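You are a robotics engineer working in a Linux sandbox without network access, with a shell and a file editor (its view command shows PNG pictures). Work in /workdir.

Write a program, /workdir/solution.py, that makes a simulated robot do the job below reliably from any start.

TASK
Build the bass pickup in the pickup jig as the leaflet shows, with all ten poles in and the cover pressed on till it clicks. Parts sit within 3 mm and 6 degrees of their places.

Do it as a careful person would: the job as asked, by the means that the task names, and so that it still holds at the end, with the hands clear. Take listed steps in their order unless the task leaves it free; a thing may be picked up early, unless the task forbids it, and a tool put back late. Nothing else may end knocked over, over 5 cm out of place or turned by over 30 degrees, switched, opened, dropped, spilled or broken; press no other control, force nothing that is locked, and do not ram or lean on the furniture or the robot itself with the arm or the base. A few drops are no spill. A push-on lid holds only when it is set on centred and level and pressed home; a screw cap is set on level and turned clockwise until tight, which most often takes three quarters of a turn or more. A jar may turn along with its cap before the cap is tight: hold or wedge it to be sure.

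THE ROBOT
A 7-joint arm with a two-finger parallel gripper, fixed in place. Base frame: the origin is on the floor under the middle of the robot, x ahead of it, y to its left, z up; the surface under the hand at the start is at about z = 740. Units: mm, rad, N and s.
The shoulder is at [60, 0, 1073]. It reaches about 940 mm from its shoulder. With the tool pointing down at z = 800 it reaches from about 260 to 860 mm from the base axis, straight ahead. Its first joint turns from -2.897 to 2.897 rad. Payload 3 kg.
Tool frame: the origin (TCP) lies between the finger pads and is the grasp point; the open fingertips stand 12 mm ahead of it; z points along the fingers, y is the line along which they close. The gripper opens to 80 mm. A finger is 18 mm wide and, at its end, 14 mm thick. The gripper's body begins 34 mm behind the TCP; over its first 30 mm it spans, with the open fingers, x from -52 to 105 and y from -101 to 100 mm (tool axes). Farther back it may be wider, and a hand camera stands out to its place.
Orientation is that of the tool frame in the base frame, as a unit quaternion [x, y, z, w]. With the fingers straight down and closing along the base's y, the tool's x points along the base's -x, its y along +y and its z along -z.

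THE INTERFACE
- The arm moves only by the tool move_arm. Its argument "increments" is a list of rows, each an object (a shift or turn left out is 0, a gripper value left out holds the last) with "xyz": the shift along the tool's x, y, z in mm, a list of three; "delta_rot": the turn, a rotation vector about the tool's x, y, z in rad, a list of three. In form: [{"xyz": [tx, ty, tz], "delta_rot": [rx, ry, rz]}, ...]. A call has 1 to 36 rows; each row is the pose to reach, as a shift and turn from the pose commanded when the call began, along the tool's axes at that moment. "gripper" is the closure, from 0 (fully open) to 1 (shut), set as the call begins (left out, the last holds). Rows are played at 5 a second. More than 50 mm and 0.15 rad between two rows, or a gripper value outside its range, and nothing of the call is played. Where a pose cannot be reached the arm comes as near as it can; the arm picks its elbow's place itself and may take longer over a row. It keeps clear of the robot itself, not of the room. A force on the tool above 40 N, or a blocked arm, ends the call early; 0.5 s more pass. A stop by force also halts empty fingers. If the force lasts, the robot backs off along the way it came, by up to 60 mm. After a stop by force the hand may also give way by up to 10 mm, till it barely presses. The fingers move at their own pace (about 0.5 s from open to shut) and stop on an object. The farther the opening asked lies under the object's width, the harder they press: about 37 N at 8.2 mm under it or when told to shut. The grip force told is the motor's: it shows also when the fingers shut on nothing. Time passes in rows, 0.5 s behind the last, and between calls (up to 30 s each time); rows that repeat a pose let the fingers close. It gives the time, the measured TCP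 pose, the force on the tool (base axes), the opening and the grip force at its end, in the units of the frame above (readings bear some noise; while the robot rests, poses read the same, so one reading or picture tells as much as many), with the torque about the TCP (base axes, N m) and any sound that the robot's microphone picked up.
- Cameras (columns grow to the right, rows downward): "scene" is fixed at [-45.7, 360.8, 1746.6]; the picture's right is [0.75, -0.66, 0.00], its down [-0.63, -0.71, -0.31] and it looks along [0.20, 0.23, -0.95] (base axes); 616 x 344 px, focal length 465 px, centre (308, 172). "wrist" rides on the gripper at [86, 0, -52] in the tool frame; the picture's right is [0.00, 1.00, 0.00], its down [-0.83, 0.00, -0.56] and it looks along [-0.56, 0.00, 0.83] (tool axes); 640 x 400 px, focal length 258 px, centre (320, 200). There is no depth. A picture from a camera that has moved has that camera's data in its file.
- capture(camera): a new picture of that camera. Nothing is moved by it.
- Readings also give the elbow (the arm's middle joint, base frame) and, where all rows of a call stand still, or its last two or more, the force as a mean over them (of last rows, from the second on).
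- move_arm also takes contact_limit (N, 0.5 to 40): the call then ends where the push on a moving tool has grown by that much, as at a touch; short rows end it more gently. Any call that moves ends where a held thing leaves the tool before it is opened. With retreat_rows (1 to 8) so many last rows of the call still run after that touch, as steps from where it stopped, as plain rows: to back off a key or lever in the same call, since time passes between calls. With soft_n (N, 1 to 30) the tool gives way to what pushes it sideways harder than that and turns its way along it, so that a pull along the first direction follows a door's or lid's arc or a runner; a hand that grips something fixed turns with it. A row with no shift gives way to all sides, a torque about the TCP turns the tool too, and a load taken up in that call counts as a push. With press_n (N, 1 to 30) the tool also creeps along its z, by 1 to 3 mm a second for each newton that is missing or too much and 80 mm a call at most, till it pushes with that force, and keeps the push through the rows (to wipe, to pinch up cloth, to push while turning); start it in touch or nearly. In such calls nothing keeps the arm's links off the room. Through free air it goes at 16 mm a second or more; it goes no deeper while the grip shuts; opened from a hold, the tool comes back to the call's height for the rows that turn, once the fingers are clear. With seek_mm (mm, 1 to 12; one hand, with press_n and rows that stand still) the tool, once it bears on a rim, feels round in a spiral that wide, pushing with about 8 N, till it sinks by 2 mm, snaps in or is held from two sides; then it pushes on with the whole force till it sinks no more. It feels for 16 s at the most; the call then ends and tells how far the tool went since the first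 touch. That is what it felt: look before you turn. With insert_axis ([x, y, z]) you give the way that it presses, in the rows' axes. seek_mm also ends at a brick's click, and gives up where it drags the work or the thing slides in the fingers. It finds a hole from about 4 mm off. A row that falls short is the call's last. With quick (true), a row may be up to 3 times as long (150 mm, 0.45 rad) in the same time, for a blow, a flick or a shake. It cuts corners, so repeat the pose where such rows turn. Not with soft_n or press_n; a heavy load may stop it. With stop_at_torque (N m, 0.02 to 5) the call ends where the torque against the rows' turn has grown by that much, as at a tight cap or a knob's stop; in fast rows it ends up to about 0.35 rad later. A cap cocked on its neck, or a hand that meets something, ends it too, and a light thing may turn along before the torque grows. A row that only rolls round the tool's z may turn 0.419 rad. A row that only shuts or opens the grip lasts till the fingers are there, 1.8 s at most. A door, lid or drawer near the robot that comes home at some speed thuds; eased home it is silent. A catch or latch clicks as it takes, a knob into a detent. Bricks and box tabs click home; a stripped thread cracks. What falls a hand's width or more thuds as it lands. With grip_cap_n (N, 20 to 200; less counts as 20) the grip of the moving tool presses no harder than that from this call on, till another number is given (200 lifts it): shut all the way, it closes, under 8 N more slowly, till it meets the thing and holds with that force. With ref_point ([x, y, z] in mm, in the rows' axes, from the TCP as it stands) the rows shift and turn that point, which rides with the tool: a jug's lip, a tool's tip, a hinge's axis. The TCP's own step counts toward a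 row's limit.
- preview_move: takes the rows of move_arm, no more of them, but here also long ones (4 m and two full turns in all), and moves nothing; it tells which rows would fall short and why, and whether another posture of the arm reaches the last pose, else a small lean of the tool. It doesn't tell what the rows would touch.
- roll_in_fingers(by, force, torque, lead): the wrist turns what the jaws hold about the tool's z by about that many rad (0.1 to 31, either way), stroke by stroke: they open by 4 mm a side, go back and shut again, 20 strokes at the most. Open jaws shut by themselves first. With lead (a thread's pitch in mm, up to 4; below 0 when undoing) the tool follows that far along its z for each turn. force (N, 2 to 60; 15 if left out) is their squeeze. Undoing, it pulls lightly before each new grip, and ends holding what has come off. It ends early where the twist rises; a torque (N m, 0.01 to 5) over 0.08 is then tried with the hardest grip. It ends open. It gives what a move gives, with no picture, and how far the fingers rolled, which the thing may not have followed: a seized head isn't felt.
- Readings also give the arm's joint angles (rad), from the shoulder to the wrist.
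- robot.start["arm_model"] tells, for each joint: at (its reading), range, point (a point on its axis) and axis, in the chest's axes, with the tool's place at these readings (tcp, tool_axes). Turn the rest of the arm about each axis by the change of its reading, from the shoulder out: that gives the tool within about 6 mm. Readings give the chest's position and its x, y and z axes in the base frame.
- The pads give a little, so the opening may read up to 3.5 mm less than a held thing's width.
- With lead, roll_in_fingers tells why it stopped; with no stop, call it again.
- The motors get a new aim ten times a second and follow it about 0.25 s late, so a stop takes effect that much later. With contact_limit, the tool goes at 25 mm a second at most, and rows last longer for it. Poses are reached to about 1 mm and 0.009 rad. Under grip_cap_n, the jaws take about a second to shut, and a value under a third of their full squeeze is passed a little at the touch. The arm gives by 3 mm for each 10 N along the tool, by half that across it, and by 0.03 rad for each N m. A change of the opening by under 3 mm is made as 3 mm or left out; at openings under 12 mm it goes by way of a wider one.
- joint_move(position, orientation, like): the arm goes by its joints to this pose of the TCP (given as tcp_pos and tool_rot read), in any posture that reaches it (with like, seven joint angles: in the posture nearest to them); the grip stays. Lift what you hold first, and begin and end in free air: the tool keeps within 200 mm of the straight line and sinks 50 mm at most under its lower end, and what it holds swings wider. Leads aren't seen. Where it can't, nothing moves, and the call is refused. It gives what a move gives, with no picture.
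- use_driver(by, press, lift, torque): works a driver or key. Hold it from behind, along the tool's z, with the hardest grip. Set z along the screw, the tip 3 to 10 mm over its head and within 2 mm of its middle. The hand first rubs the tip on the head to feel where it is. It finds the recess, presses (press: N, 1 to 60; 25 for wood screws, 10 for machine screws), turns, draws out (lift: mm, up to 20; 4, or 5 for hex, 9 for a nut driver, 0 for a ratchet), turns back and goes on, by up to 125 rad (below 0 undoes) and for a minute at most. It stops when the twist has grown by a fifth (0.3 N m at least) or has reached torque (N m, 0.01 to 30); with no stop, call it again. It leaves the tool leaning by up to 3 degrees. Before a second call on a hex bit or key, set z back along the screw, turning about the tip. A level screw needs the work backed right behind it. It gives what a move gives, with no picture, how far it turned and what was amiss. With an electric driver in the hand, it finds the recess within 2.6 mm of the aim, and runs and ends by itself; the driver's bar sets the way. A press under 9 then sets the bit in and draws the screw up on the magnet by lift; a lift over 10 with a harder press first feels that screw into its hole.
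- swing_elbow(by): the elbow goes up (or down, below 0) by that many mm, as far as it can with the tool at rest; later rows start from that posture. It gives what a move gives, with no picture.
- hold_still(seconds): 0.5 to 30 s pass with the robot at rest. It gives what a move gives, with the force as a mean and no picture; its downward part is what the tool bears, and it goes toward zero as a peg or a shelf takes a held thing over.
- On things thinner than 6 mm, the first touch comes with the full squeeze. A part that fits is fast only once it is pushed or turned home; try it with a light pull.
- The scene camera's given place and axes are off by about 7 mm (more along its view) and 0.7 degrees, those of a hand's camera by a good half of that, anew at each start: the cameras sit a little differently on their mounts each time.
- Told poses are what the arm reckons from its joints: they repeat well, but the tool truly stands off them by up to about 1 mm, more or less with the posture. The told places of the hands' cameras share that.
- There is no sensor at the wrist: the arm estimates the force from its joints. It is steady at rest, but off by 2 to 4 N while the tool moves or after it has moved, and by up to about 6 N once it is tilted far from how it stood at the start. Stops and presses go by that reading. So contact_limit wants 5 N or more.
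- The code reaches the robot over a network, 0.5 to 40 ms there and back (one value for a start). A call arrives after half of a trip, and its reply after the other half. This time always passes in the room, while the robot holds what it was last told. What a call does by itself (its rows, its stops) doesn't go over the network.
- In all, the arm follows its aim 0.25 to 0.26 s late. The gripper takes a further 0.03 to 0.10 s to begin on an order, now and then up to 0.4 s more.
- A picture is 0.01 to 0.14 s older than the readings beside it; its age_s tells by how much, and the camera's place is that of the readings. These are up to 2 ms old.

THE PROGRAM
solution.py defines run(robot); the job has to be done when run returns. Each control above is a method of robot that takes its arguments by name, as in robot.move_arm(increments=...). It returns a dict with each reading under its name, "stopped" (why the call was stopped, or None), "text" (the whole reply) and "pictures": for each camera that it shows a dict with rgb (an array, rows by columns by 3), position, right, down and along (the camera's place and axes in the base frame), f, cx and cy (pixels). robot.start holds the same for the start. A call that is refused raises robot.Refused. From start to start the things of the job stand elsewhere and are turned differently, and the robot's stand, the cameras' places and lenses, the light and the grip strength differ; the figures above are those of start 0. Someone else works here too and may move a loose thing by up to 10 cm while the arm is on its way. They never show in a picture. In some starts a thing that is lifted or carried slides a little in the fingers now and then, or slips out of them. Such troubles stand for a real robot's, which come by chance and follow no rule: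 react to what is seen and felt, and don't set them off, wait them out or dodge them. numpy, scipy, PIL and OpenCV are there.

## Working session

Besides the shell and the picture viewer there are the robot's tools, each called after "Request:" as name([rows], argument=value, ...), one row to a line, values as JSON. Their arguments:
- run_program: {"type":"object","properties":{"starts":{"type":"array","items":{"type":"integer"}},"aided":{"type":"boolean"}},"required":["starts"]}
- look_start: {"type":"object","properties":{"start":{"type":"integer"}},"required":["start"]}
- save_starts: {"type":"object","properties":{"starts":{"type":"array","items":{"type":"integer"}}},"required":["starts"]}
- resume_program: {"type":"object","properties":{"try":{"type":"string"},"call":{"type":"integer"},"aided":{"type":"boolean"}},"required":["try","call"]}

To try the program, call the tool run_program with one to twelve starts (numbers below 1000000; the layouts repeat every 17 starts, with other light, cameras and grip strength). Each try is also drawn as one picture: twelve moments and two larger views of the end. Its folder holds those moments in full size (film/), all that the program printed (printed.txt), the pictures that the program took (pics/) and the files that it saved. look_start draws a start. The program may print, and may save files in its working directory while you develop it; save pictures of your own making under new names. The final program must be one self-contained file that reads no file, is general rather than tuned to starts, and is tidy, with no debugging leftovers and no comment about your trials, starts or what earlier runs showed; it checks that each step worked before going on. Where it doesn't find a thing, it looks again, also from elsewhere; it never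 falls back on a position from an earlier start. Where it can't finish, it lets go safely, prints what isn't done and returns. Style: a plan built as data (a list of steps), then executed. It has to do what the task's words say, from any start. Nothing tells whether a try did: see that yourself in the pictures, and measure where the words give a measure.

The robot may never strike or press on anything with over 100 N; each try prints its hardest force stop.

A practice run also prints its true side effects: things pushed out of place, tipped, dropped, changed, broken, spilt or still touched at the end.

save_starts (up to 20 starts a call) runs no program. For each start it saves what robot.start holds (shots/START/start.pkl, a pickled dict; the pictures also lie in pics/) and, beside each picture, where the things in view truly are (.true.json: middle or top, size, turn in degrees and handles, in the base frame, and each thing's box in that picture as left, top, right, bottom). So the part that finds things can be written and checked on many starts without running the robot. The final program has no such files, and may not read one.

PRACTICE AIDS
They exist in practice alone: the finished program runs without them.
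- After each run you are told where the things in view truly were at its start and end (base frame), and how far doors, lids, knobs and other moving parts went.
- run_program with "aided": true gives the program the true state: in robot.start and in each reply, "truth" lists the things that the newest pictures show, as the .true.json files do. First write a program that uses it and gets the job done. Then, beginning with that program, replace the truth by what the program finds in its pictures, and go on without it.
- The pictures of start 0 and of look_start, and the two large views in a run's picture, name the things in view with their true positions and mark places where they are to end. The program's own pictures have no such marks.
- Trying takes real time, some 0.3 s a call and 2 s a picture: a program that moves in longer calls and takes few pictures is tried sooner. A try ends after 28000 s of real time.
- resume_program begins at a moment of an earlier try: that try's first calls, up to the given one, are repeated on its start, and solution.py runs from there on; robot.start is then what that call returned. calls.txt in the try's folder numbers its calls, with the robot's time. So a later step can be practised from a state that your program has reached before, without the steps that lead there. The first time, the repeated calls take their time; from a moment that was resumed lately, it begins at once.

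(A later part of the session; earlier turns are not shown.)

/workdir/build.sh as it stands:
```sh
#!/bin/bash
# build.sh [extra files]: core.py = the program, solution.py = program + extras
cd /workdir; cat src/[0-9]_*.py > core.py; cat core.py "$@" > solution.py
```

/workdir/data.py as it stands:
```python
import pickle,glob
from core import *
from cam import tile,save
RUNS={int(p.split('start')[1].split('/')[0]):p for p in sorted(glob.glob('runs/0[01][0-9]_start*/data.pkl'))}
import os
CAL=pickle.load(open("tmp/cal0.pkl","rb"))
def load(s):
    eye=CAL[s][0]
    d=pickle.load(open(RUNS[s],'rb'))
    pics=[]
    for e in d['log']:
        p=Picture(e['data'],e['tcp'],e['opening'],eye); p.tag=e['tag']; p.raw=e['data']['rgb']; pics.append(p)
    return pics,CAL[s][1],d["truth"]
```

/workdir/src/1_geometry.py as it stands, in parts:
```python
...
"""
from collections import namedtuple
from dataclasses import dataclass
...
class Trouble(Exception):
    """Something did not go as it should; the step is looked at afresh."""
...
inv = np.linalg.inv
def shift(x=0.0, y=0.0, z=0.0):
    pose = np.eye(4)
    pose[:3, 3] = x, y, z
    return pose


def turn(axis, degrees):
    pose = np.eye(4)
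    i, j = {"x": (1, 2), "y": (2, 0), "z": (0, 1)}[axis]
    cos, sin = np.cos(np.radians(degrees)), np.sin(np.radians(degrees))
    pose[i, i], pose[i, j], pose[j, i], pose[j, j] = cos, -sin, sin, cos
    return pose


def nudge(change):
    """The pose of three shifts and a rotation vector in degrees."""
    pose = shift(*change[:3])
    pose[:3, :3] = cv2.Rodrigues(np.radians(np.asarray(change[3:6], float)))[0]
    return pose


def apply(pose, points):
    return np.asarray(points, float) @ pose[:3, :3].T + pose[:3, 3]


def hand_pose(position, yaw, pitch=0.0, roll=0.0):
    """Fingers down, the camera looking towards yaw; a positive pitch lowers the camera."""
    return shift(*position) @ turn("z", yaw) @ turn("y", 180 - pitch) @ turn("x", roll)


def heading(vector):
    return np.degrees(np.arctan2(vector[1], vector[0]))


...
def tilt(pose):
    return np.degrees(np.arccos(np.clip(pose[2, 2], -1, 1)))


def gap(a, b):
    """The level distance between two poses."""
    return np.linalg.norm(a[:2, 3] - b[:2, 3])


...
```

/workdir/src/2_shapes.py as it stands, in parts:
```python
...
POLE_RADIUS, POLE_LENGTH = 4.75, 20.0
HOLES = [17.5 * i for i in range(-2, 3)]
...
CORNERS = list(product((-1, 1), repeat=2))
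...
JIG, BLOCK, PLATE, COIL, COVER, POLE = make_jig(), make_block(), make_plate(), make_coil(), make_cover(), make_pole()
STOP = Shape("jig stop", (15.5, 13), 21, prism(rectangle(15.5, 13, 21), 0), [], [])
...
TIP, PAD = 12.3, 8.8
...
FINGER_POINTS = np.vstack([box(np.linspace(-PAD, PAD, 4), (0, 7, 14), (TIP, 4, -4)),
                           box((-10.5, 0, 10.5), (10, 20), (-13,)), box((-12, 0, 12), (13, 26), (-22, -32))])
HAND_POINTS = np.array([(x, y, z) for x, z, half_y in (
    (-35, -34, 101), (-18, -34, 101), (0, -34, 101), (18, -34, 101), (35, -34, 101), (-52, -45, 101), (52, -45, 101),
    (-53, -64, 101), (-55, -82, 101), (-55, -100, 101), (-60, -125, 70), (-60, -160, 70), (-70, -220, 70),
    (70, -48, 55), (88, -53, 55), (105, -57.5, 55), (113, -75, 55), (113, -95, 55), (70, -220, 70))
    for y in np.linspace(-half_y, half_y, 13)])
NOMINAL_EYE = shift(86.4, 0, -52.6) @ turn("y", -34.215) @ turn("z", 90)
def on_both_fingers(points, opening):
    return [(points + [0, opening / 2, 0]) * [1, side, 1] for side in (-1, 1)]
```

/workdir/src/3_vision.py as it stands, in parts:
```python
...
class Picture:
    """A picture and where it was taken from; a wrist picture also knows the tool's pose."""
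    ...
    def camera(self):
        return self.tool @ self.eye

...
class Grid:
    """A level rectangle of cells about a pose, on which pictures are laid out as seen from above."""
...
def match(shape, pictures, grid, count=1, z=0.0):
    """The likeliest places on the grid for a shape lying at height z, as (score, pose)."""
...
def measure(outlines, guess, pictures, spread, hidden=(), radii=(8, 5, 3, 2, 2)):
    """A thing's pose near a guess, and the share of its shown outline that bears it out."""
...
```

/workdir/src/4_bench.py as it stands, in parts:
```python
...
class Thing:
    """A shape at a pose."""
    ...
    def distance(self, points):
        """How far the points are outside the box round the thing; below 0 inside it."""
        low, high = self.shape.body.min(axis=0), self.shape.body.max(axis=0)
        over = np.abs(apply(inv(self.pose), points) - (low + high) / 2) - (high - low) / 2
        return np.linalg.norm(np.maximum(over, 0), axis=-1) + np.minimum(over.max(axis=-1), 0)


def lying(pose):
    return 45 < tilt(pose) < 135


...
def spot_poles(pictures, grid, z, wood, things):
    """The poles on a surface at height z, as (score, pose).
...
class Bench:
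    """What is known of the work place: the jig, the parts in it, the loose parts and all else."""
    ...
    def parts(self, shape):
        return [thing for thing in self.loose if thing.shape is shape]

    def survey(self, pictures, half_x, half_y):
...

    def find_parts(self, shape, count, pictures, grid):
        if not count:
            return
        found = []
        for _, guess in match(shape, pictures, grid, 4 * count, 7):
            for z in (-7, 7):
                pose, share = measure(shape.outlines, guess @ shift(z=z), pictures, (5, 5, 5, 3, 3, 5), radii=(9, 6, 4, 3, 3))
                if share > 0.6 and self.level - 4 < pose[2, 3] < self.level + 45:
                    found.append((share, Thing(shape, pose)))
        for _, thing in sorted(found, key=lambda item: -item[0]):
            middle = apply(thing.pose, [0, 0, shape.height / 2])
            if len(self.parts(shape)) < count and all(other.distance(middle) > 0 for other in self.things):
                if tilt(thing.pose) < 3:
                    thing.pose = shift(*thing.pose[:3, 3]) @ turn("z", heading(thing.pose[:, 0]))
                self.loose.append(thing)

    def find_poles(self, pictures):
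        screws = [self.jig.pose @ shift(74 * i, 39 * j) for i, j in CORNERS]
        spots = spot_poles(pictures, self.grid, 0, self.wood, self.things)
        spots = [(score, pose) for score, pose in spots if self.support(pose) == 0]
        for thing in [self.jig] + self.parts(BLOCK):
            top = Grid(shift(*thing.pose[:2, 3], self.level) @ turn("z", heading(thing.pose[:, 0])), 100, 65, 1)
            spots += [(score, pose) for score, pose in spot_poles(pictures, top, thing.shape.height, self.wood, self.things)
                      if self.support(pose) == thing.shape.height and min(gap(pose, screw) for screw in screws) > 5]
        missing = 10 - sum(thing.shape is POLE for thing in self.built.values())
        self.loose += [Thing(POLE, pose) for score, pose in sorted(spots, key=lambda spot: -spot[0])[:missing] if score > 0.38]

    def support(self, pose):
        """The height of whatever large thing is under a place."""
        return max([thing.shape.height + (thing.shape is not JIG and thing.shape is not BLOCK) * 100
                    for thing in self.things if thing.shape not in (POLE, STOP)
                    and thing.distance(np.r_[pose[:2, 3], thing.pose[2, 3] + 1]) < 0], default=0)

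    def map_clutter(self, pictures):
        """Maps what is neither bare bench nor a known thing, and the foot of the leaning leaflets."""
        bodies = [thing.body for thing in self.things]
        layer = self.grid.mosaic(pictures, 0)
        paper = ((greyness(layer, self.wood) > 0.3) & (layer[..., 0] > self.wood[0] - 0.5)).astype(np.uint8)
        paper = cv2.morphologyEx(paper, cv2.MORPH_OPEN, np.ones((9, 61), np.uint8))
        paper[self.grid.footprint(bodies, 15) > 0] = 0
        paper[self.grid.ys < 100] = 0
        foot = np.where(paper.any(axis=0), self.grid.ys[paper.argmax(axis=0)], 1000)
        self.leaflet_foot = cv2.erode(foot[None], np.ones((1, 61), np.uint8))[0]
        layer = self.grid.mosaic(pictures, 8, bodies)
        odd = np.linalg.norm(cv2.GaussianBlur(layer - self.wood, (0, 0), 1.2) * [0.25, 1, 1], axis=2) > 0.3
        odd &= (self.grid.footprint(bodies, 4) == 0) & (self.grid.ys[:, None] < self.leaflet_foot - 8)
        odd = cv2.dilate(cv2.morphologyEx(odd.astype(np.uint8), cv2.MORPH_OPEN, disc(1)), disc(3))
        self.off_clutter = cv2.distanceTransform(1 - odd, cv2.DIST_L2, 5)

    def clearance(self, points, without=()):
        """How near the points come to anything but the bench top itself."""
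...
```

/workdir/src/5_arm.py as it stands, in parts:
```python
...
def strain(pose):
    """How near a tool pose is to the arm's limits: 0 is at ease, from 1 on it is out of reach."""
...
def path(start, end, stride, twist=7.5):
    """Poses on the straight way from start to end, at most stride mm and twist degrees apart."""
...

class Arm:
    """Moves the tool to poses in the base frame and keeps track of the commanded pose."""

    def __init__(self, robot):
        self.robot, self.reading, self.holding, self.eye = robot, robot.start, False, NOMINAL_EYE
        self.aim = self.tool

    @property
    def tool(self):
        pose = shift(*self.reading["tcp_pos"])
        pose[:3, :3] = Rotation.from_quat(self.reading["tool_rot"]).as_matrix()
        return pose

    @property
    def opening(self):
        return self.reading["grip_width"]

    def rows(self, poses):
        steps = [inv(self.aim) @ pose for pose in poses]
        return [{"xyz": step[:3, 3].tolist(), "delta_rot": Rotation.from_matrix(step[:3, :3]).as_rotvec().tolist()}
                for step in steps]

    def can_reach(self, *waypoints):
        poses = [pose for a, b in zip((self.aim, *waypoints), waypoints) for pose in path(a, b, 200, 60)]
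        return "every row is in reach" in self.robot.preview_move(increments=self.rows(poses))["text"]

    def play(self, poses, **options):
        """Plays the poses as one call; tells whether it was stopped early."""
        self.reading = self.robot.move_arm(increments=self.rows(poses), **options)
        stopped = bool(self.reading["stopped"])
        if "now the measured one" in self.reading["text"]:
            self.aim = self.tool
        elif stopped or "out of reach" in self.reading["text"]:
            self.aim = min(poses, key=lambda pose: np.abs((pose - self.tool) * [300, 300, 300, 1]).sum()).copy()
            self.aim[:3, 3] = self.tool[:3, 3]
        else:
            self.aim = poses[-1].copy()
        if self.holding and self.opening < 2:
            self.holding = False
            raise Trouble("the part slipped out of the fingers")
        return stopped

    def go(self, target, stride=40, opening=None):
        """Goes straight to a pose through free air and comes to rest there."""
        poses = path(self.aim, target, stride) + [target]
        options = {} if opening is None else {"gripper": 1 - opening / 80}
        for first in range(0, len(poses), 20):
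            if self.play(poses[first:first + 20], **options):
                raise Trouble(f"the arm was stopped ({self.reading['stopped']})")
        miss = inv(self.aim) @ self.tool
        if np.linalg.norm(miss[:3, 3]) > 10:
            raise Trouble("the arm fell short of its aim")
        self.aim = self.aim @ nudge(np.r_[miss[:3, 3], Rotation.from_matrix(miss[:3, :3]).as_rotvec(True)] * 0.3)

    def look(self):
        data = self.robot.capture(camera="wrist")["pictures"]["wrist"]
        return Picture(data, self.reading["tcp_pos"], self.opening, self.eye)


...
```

View /workdir/tmp/a.png

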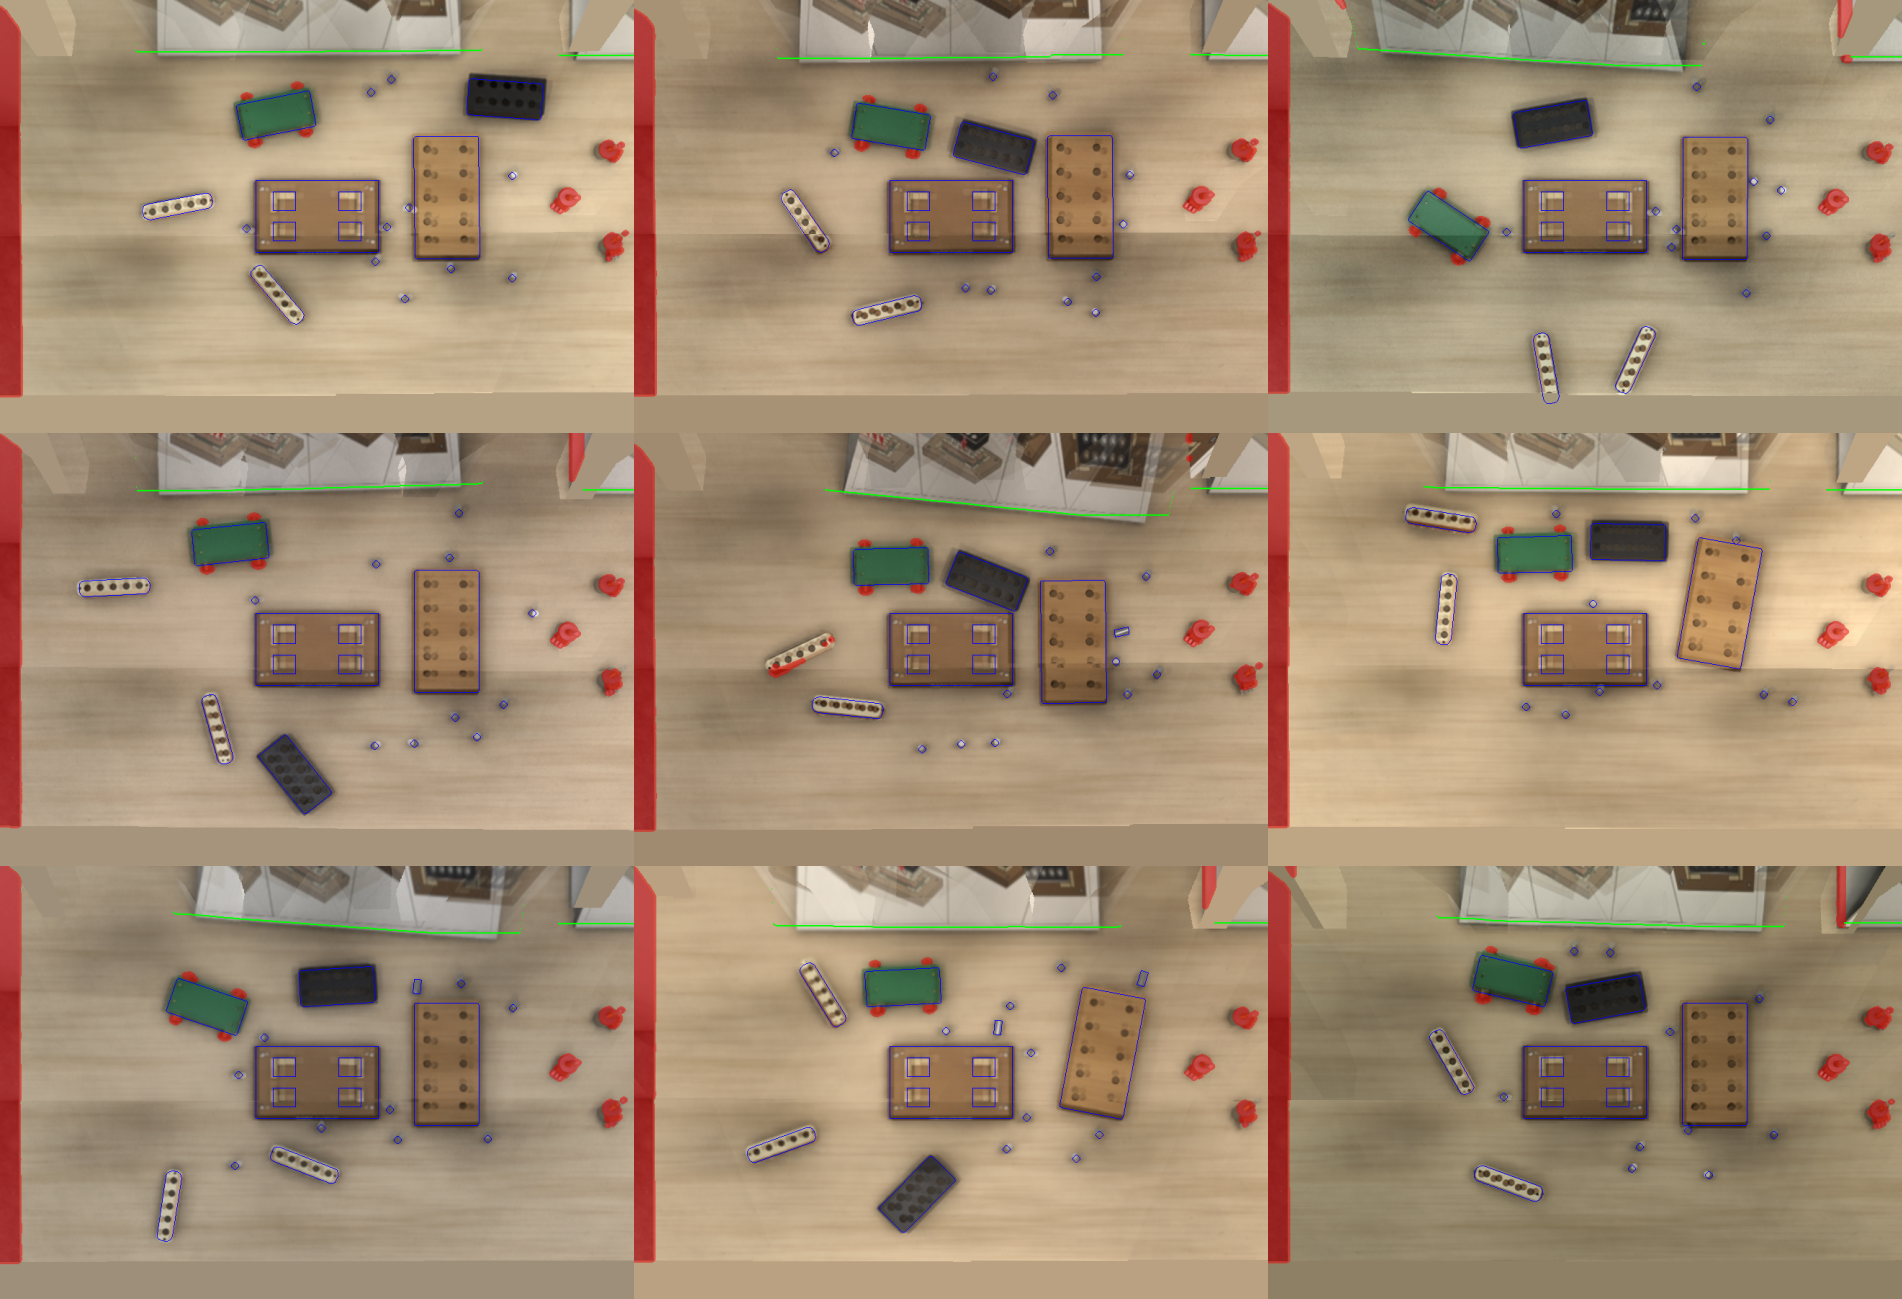

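```bash
cd /workdir && python3 - <<'E'
s=open('src/4_bench.py').read()
a=s.index("    def find_parts"); b=s.index("    def find_poles")
s=s[:a]+'''    def find_parts(self, shape, count, pictures, grid):
        for z in (14, 0) if shape is PLATE else (0, 16):
            if len(self.parts(shape)) == count:
                return
            guesses = [guess @ shift(x) for _, guess in match(shape, pictures, grid, 3 * count, z)
                       for x in (HOLES[1:-1] if shape is COIL else [0])]
            found = [measure(shape.outlines, guess, pictures, (5, 5, 3, 2, 2, 5), radii=(9, 6, 4, 3, 3)) for guess in guesses]
            for pose, share in sorted(found, key=lambda item: -item[1]):
                middle = apply(pose, [0, 0, shape.height / 2])
                free = all(thing.distance(middle) > 0 for thing in self.things)
                if share > 0.65 and free and len(self.parts(shape)) < count:
                    self.loose.append(Thing(shape, levelled(pose) if tilt(pose) < 3 else pose))

'''+s[b:]
a=s.index("    def find_poles"); b=s.index("    def map_clutter")
s=s[:a]+'''    def find_poles(self, pictures):
        """Looks for poles on the bench and on top of the jig and the block."""
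        large = [thing for thing in self.things if thing.shape not in (POLE, STOP)]
        screws = [self.jig.pose @ shift(74 * i, 39 * j) for i, j in CORNERS]
        spots = []
        for base in [None, self.jig] + self.parts(BLOCK):
            grid = Grid(levelled(base.pose), 100, 65, 1) if base else self.grid
            for score, pose in spot_poles(pictures, grid, base.shape.height if base else 0, self.wood, self.things):
                under = [thing for thing in large if thing.distance(np.r_[pose[:2, 3], thing.pose[2, 3] + 1]) < 0]
                if score > 0.38 and under == [base] * bool(base) and min(gap(pose, screw) for screw in screws) > 5:
                    spots.append((score, pose))
        missing = 10 - sum(thing.shape is POLE for thing in self.built.values())
        self.loose += [Thing(POLE, pose) for _, pose in sorted(spots, key=lambda spot: -spot[0])[:missing]]

'''+s[b:]
open('src/4_bench.py','w').write(s)
s=open('src/1_geometry.py').read()
s=s.replace('''def gap(a, b):''','''def levelled(pose):
    return shift(*pose[:3, 3]) @ turn("z", heading(pose[:, 0]))


def raised(pose, by):
    return shift(z=by) @ pose


def gap(a, b):''')
open('src/1_geometry.py','w').write(s)

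s=open('src/5_arm.py').read()
a=s.index("class Arm:")
s=s[:a]+'''class Arm:
    """Moves the tool to poses in the base frame and keeps track of the commanded pose."""

    def __init__(self, robot):
        self.robot, self.reading, self.eye = robot, robot.start, NOMINAL_EYE
        self.aim, self.held_width, self.clicked = self.tool, 0, False

    @property
    def tool(self):
        pose = shift(*self.reading["tcp_pos"])
        pose[:3, :3] = Rotation.from_quat(self.reading["tool_rot"]).as_matrix()
        return pose

    @property
    def opening(self):
        return self.reading["grip_width"]

    def rows(self, poses):
        steps = [inv(self.aim) @ pose for pose in poses]
        return [{"xyz": step[:3, 3].tolist(), "delta_rot": Rotation.from_matrix(step[:3, :3]).as_rotvec().tolist()}
                for step in steps]

    def can_reach(self, *waypoints):
        poses = [pose for a, b in zip((self.aim, *waypoints), waypoints) for pose in path(a, b, 200, 60)]
        return "every row is in reach" in self.robot.preview_move(increments=self.rows(poses))["text"]

    def play(self, poses, **options):
        """Plays the poses as one call; tells whether it was stopped early."""
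        self.reading = self.robot.move_arm(increments=self.rows(poses), **options)
        stopped, text = bool(self.reading["stopped"]), self.reading["text"]
        self.clicked |= "snap" in text or "click" in text
        if "now the measured one" in text:
            self.aim = self.tool
        elif stopped or "out of reach" in text:
            self.aim = min(poses, key=lambda pose: np.abs((pose - self.tool) * [300, 300, 300, 1]).sum()).copy()
            self.aim[:3, 3] = self.tool[:3, 3]
        else:
            self.aim = poses[-1].copy()
        if self.opening < self.held_width - 4.5:
            self.held_width = 0
            raise Trouble("the part slipped out of the fingers")
        return stopped

    def go(self, *waypoints, stride=35, opening=None):
        """Goes through free air from pose to pose and comes to rest at the last."""
        poses = [pose for a, b in zip((self.aim, *waypoints), waypoints) for pose in path(a, b, stride) + [b]]
        options = {} if opening is None else {"gripper": 1 - opening / 80}
        for first in range(0, len(poses), 36):
            if self.play(poses[first:first + 36], **options):
                raise Trouble(f"the arm was stopped ({self.reading['stopped']})")
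        miss = inv(self.aim) @ self.tool
        if np.linalg.norm(miss[:3, 3]) > 10:
            raise Trouble("the arm fell short of its aim")
        self.aim = self.aim @ nudge(np.r_[miss[:3, 3], Rotation.from_matrix(miss[:3, :3]).as_rotvec(True)] * 0.3)

    def lower(self, target, slow_from=0):
        """Goes down to a pose, the last mm slowly, and stops at a touch; gives how far it stays above."""
        poses = path(self.aim, raised(target, slow_from), 5, 2) + path(raised(target, slow_from), target, 1.5)
        for first in range(0, len(poses), 36):
            if self.play(poses[first:first + 36], contact_limit=7):
                break
        return self.tool[2, 3] - target[2, 3]

    def feel_in(self, width):
        """Feels round on a rim till the held thing sinks in."""
        down = self.aim[:3, :3].T @ [0, 0, -1]
        self.play([self.aim] * 2, press_n=8, seek_mm=width, insert_axis=down.tolist())

    def grip(self, width):
        self.play([self.aim] * 6, gripper=1, grip_cap_n=30)
        if not width - 3.6 < self.opening < width + 1.5:
            raise Trouble(f"the fingers closed to {self.opening:.1f} mm instead of {width}")
        self.held_width = width

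    def release(self, opening):
        self.held_width = 0
        self.play([self.aim] * 3, gripper=1 - min(opening, 80) / 80)

    def look(self):
        data = self.robot.capture(camera="wrist")["pictures"]["wrist"]
        return Picture(data, self.reading["tcp_pos"], self.opening, self.eye)


def viewpoint(point, yaw, pitch, distance):
    """A tool pose in reach from which the camera sees a point at that distance, just clear of the fingers."""
    poses = [hand_pose((0, 0, 0), yaw, pitch + more) for more in range(0, 45, 5)]
    poses = [shift(*(point - apply(pose @ NOMINAL_EYE, [0, -0.1 * distance, distance]))) @ pose for pose in poses]
    return min(poses, key=lambda pose: max(strain(pose), 0.7))


'''
open('src/5_arm.py','w').write(s)
E
cat > src/6_plan.py <<'E'
# ---------------------------------------------------------------------------- choosing how to hold

# An option is a tool pose with the fingers' opening there. For a grasp, width is what the fingers
# close on, and swing the change of pitch that brings a lying pole upright.
Option = namedtuple("Option", "cost pose opening width swing", defaults=(0, 0))


def fingers_at(pose, opening):
    return apply(pose, np.vstack(on_both_fingers(FINGER_POINTS, opening)))


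def tips_at(point, yaw, pitch, roll, offset=0.0):
    """The tool pose that puts the point between the fingers' ends, offset mm towards the camera."""
    return hand_pose(point, yaw, pitch, roll) @ shift(-offset, 0, -TIP)


def above(pose, opening, level):
    """The pose, raised if need be so that no fingertip is under a level."""
    return raised(pose, max(0, level - fingers_at(pose, opening)[:, 2].min()))


def part_grasps(thing, depth, level):
    """Grasps across a part, with the fingertips depth mm under its top."""
    width = 2 * thing.shape.half[1]
    leans = product((0, 8, -8, 16, -16, 24, -24), (0, 3, -3, 6, -6, 9, -9, 12, -12))
    for (pitch, roll), flip, along, play in product(leans, (0, 180), (0, -10, 10), (14, 7)):
        sink = depth + width / 2 * abs(np.sin(np.radians(roll)))
        pose = thing.pose @ tips_at((along, 0, thing.shape.height - sink), flip, pitch, roll)
        cost = abs(pitch) / 12 + abs(roll) / 3 + abs(along) / 12 + (play < 10) * 0.6
        yield Option(cost, above(pose, width + play, level + 0.7), width + play, width)


def standing_grasps(thing):
    """Grasps of a standing pole by its upper end."""
    point = apply(thing.pose, [0, 0, POLE_LENGTH / 2 - 7.5])
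    for yaw, pitch, offset, opening in product(range(0, 360, 12), (0, 8, 16, 24), (0, -3, 3, -5.5, 5.5), (20, 15)):
        cost = pitch / 12 + (offset / 4) ** 2 + (opening < 20) * 0.5
        yield Option(cost, tips_at(point, yaw, pitch, 0, offset), opening, 2 * POLE_RADIUS)


def lying_grasps(thing):
    """Grasps of a lying pole: slanted ones that can swing it upright, and plain ones that can only move it."""
    middle, axis = thing.pose[:3, 3], heading(thing.pose[:, 2])
    for flip, roll, opening in product((0, 180), (0, 5, -5, 10, -10), (22, 15)):
        extra = abs(roll) / 5 + (opening < 20) * 0.5
        for pitch, cost in ((28, 0), (22, 0.5), (16, 1.5), (-45, 0.5), (-38, 1.5)):
            pose = hand_pose((0, 0, 0), axis + flip, pitch, roll)
            corners = apply(pose, [(-PAD, 0, TIP), (PAD, 0, TIP)])
            to_foot = apply(turn("z", axis + flip), [np.sign(pitch), 0, 0])
            pose = shift(*(middle + to_foot * (POLE_LENGTH / 2 - 2.5 - (corners @ to_foot).max()))) @ pose
            yield Option(cost + extra, low_on(pose, thing), opening, 2 * POLE_RADIUS, -90 * np.sign(pitch))
        for pitch, offset in product((0, 12, 24), (0, -4, 4)):
            cost = 6 + extra + pitch / 12 + abs(offset) / 4
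            yield Option(cost, low_on(tips_at(middle, axis + flip, pitch, roll, offset), thing), opening, 2 * POLE_RADIUS)
            yield Option(cost + 1, low_on(tips_at(middle, axis + flip + 90, pitch, roll, offset), thing),
                         opening + 11, POLE_LENGTH)


def low_on(pose, pole):
    """The pose at the height where the fingertips just clear what a pole lies on."""
    return raised(pose, pole.pose[2, 3] - POLE_RADIUS + 0.8 - fingers_at(pose, 12)[:, 2].min())


def tightness(bench, option, without=()):
    """A cost for coming near things with the hand; infinite if it would touch."""
    hand = apply(option.pose, HAND_POINTS)
    fingers = bench.clearance(fingers_at(option.pose, option.opening), without)
    if fingers < 0.7:
        return np.inf
    body = min(bench.clearance(hand), 2 * (hand[:, 2].min() - bench.level))
    return max(3 / fingers - 0.4, 0) + max(12 / body - 0.6, 0) if body > 6 else np.inf


def ranked(options, further_cost):
    """The options that can be had, the cheapest first; further costs are reckoned only as needed."""
    queue = [(option.cost, index, False, option) for index, option in enumerate(options)]
    heapq.heapify(queue)
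    while queue:
        cost, index, complete, option = heapq.heappop(queue)
        if complete:
            yield option._replace(cost=cost)
        elif (effort := strain(option.pose)) < 1 and (more := further_cost(option)) < np.inf:
            heapq.heappush(queue, (cost + 2 * effort + more, index, True, option))


E
sed -i 's/^from collections import namedtuple/import heapq\nfrom collections import namedtuple/' src/1_geometry.py
./build.sh; cat > t_plan.py <<'E'
from data import *
import time,sys
B={}
for s in sorted(RUNS):
    pics,J,T=load(s)
    sv=[p for p in pics if p.tag in('survey',)]
    t0=time.time(); b=Bench(levelled(J)); b.survey(sv,440,300); B[s]=b
    print(s,[(t.shape.name[:5],round(t.pose[2,3].item()-740,1)) for t in b.loose if t.shape is not POLE],len(b.parts(POLE)),round(time.time()-t0,1))
    txt=''; t0=time.time()
    for t in list(b.loose):
        if t.shape is BLOCK: continue
        opts=part_grasps(t,{PLATE:4.8,COIL:4,COVER:10}[t.shape],b.level) if t.shape is not POLE else lying_grasps(t) if lying(t.pose) else standing_grasps(t)
        o=next(ranked(opts,lambda o:tightness(b,o,[t])),None)
        if o is None: txt+=f' {t.shape.name[:5]}:NONE'; continue
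        z=o.pose[:3,2]; pitch=-np.degrees(np.arcsin(o.pose[2,0])); roll=np.degrees(np.arcsin(o.pose[2,1]))
        txt+=f' {"L" if lying(t.pose) else ""}{t.shape.name[:2]}:{o.cost:.1f}'+(f'(p{pitch:.0f} r{roll:.0f} c{b.clearance(fingers_at(o.pose,o.opening),[t]):.1f} s{strain(o.pose):.1f})' if o.cost>.3 else '')
        if t.shape in(PLATE,COIL): b.loose.remove(t)
    print('   ',txt,round(time.time()-t0,1))
E
python3 t_plan.py
```

```text
0 [('pole ', 0.2), ('basep', 14.9), ('coil', 0.2), ('coil', -1.3), ('cover', 1.7)] 10 6.7
     ba:0.3(p0 r0 c17.4 s0.0) co:0.0 co:0.0 co:5.5(p0 r12 c23.1 s0.7) po:0.6(p0 r0 c3.1 s0.0) po:0.0 po:2.3(p0 r0 c3.8 s0.0) po:0.0 po:0.3(p0 r0 c4.1 s0.0) po:0.0 po:0.7(p0 r0 c2.8 s0.0) po:0.2 po:0.7(p8 r0 c11.0 s0.0) po:1.4(p16 r0 c9.0 s0.0) 1.0
1 [('pole ', -0.2), ('basep', 13.7), ('coil', -0.5), ('coil', 14.1), ('cover', 0.6)] 10 8.1
     ba:0.0 co:0.0 co:0.0 co:1.8(p0 r0 c3.9 s0.0) po:0.3 po:0.0 po:0.0 po:0.0 po:0.0 po:0.0 po:0.0 po:0.0 po:1.2(p8 r0 c30.0 s0.3) po:1.6(p16 r0 c20.3 s0.0) 0.5
2 [('pole ', 0.2), ('basep', 13.6), ('coil', -0.9), ('coil', -0.1), ('cover', 0.2)] 10 6.1
     ba:0.0 co:0.0 co:0.0 co:0.7(p0 r0 c30.0 s0.0) po:2.6(p0 r0 c2.8 s0.0) pole:NONE po:0.8(p0 r0 c4.8 s0.0) po:0.0 po:1.2(p0 r0 c3.0 s0.0) po:0.0 po:0.7(p8 r0 c16.4 s0.0) po:0.0 po:0.0 po:0.7(p8 r0 c25.2 s0.0) 1.2
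3 [('pole ', -0.1), ('basep', 13.9), ('coil', -0.3), ('coil', -0.4), ('cover', 0.1)] 10 5.7
     ba:2.1(p0 r-3 c16.0 s0.0) co:0.0 co:0.0 co:0.0 po:0.0 po:0.0 po:0.0 po:0.0 po:0.0 po:0.0 po:0.0 po:0.0 po:0.0 po:0.3(p0 r0 c30.0 s0.2) 0.5
4 [('pole ', -0.1), ('basep', 14.3), ('coil', -0.2), ('coil', 0.4), ('cover', 0.4)] 10 6.0
     ba:0.0 co:0.0 co:0.0 co:1.6(p0 r0 c5.4 s0.0) po:0.0 po:0.0 po:0.7(p8 r0 c30.0 s0.0) po:0.0 po:0.0 po:0.6(p0 r0 c2.9 s0.0) po:0.2 po:0.0 po:0.3(p0 r0 c29.4 s0.2) Lpo:1.6(p22 r0 c2.8 s0.0) 0.6
5 [('pole ', -1.1), ('basep', 14.1), ('coil', -0.1), ('coil', -0.7), ('cover', -0.3)] 10 5.8
     ba:0.0 coil:NONE co:0.0 co:2.7(p0 r-6 c29.6 s0.0) po:0.8(p0 r0 c4.8 s0.0) po:0.0 po:2.4(p0 r0 c3.3 s0.0) po:0.0 po:0.0 po:0.0 pole:NONE po:0.0 po:0.8(p8 r0 c6.4 s0.0) po:0.8(p8 r0 c16.2 s0.1) 1.2
7 [('pole ', -0.3), ('basep', 13.8), ('coil', 0.1), ('coil', 0.1), ('cover', 0.1)] 10 6.5
     ba:0.0 co:0.0 co:0.0 co:1.2(p0 r0 c30.0 s0.0) po:0.7(p0 r0 c5.7 s0.0) po:0.0 po:0.0 po:0.0 po:0.0 po:0.4(p0 r0 c4.0 s0.0) po:0.7(p8 r0 c23.0 s0.0) po:0.0 po:0.7(p8 r0 c9.2 s0.0) Lpo:1.2(p22 r0 c5.2 s0.0) 0.7
11 [('pole ', -0.5), ('basep', 13.2), ('coil', -0.3), ('coil', -0.5), ('cover', 0.1)] 10 5.9
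     ba:0.5(p0 r0 c17.0 s0.0) co:0.0 co:1.7(p16 r0 c30.0 s0.0) co:0.0 po:0.0 po:0.0 po:0.0 po:0.0 po:0.0 po:0.0 po:0.0 Lpo:1.1(p22 r0 c8.6 s0.0) po:0.0 Lpo:1.2(p22 r0 c10.8 s0.0) 0.4
12 [('pole ', -0.1), ('basep', 14.1), ('coil', -0.7), ('coil', 0.1), ('cover', 0.0)] 10 5.8
     ba:4.4(p8 r-6 c9.4 s0.7) co:0.0 co:0.0 co:0.7(p0 r0 c13.0 s0.3) po:0.0 po:0.0 po:0.0 po:0.0 po:1.3(p16 r0 c9.0 s0.0) po:2.6(p0 r0 c2.6 s0.0) po:0.0 po:0.0 po:2.6(p24 r0 c16.4 s0.1) po:4.1(p24 r0 c3.6 s0.2) 0.9
14 [('pole ', -0.3), ('basep', 13.5), ('coil', 0.2), ('coil', -0.1), ('cover', 0.3)] 10 5.7
     ba:0.3(p0 r0 c17.0 s0.0) co:0.0 co:0.1 co:0.0 po:0.0 po:0.4(p0 r0 c3.8 s0.0) po:0.1 po:0.0 po:0.0 po:0.0 po:0.0 pole:NONE po:0.7(p8 r0 c30.0 s0.0) po:1.3(p16 r0 c26.3 s0.0) 0.7
```

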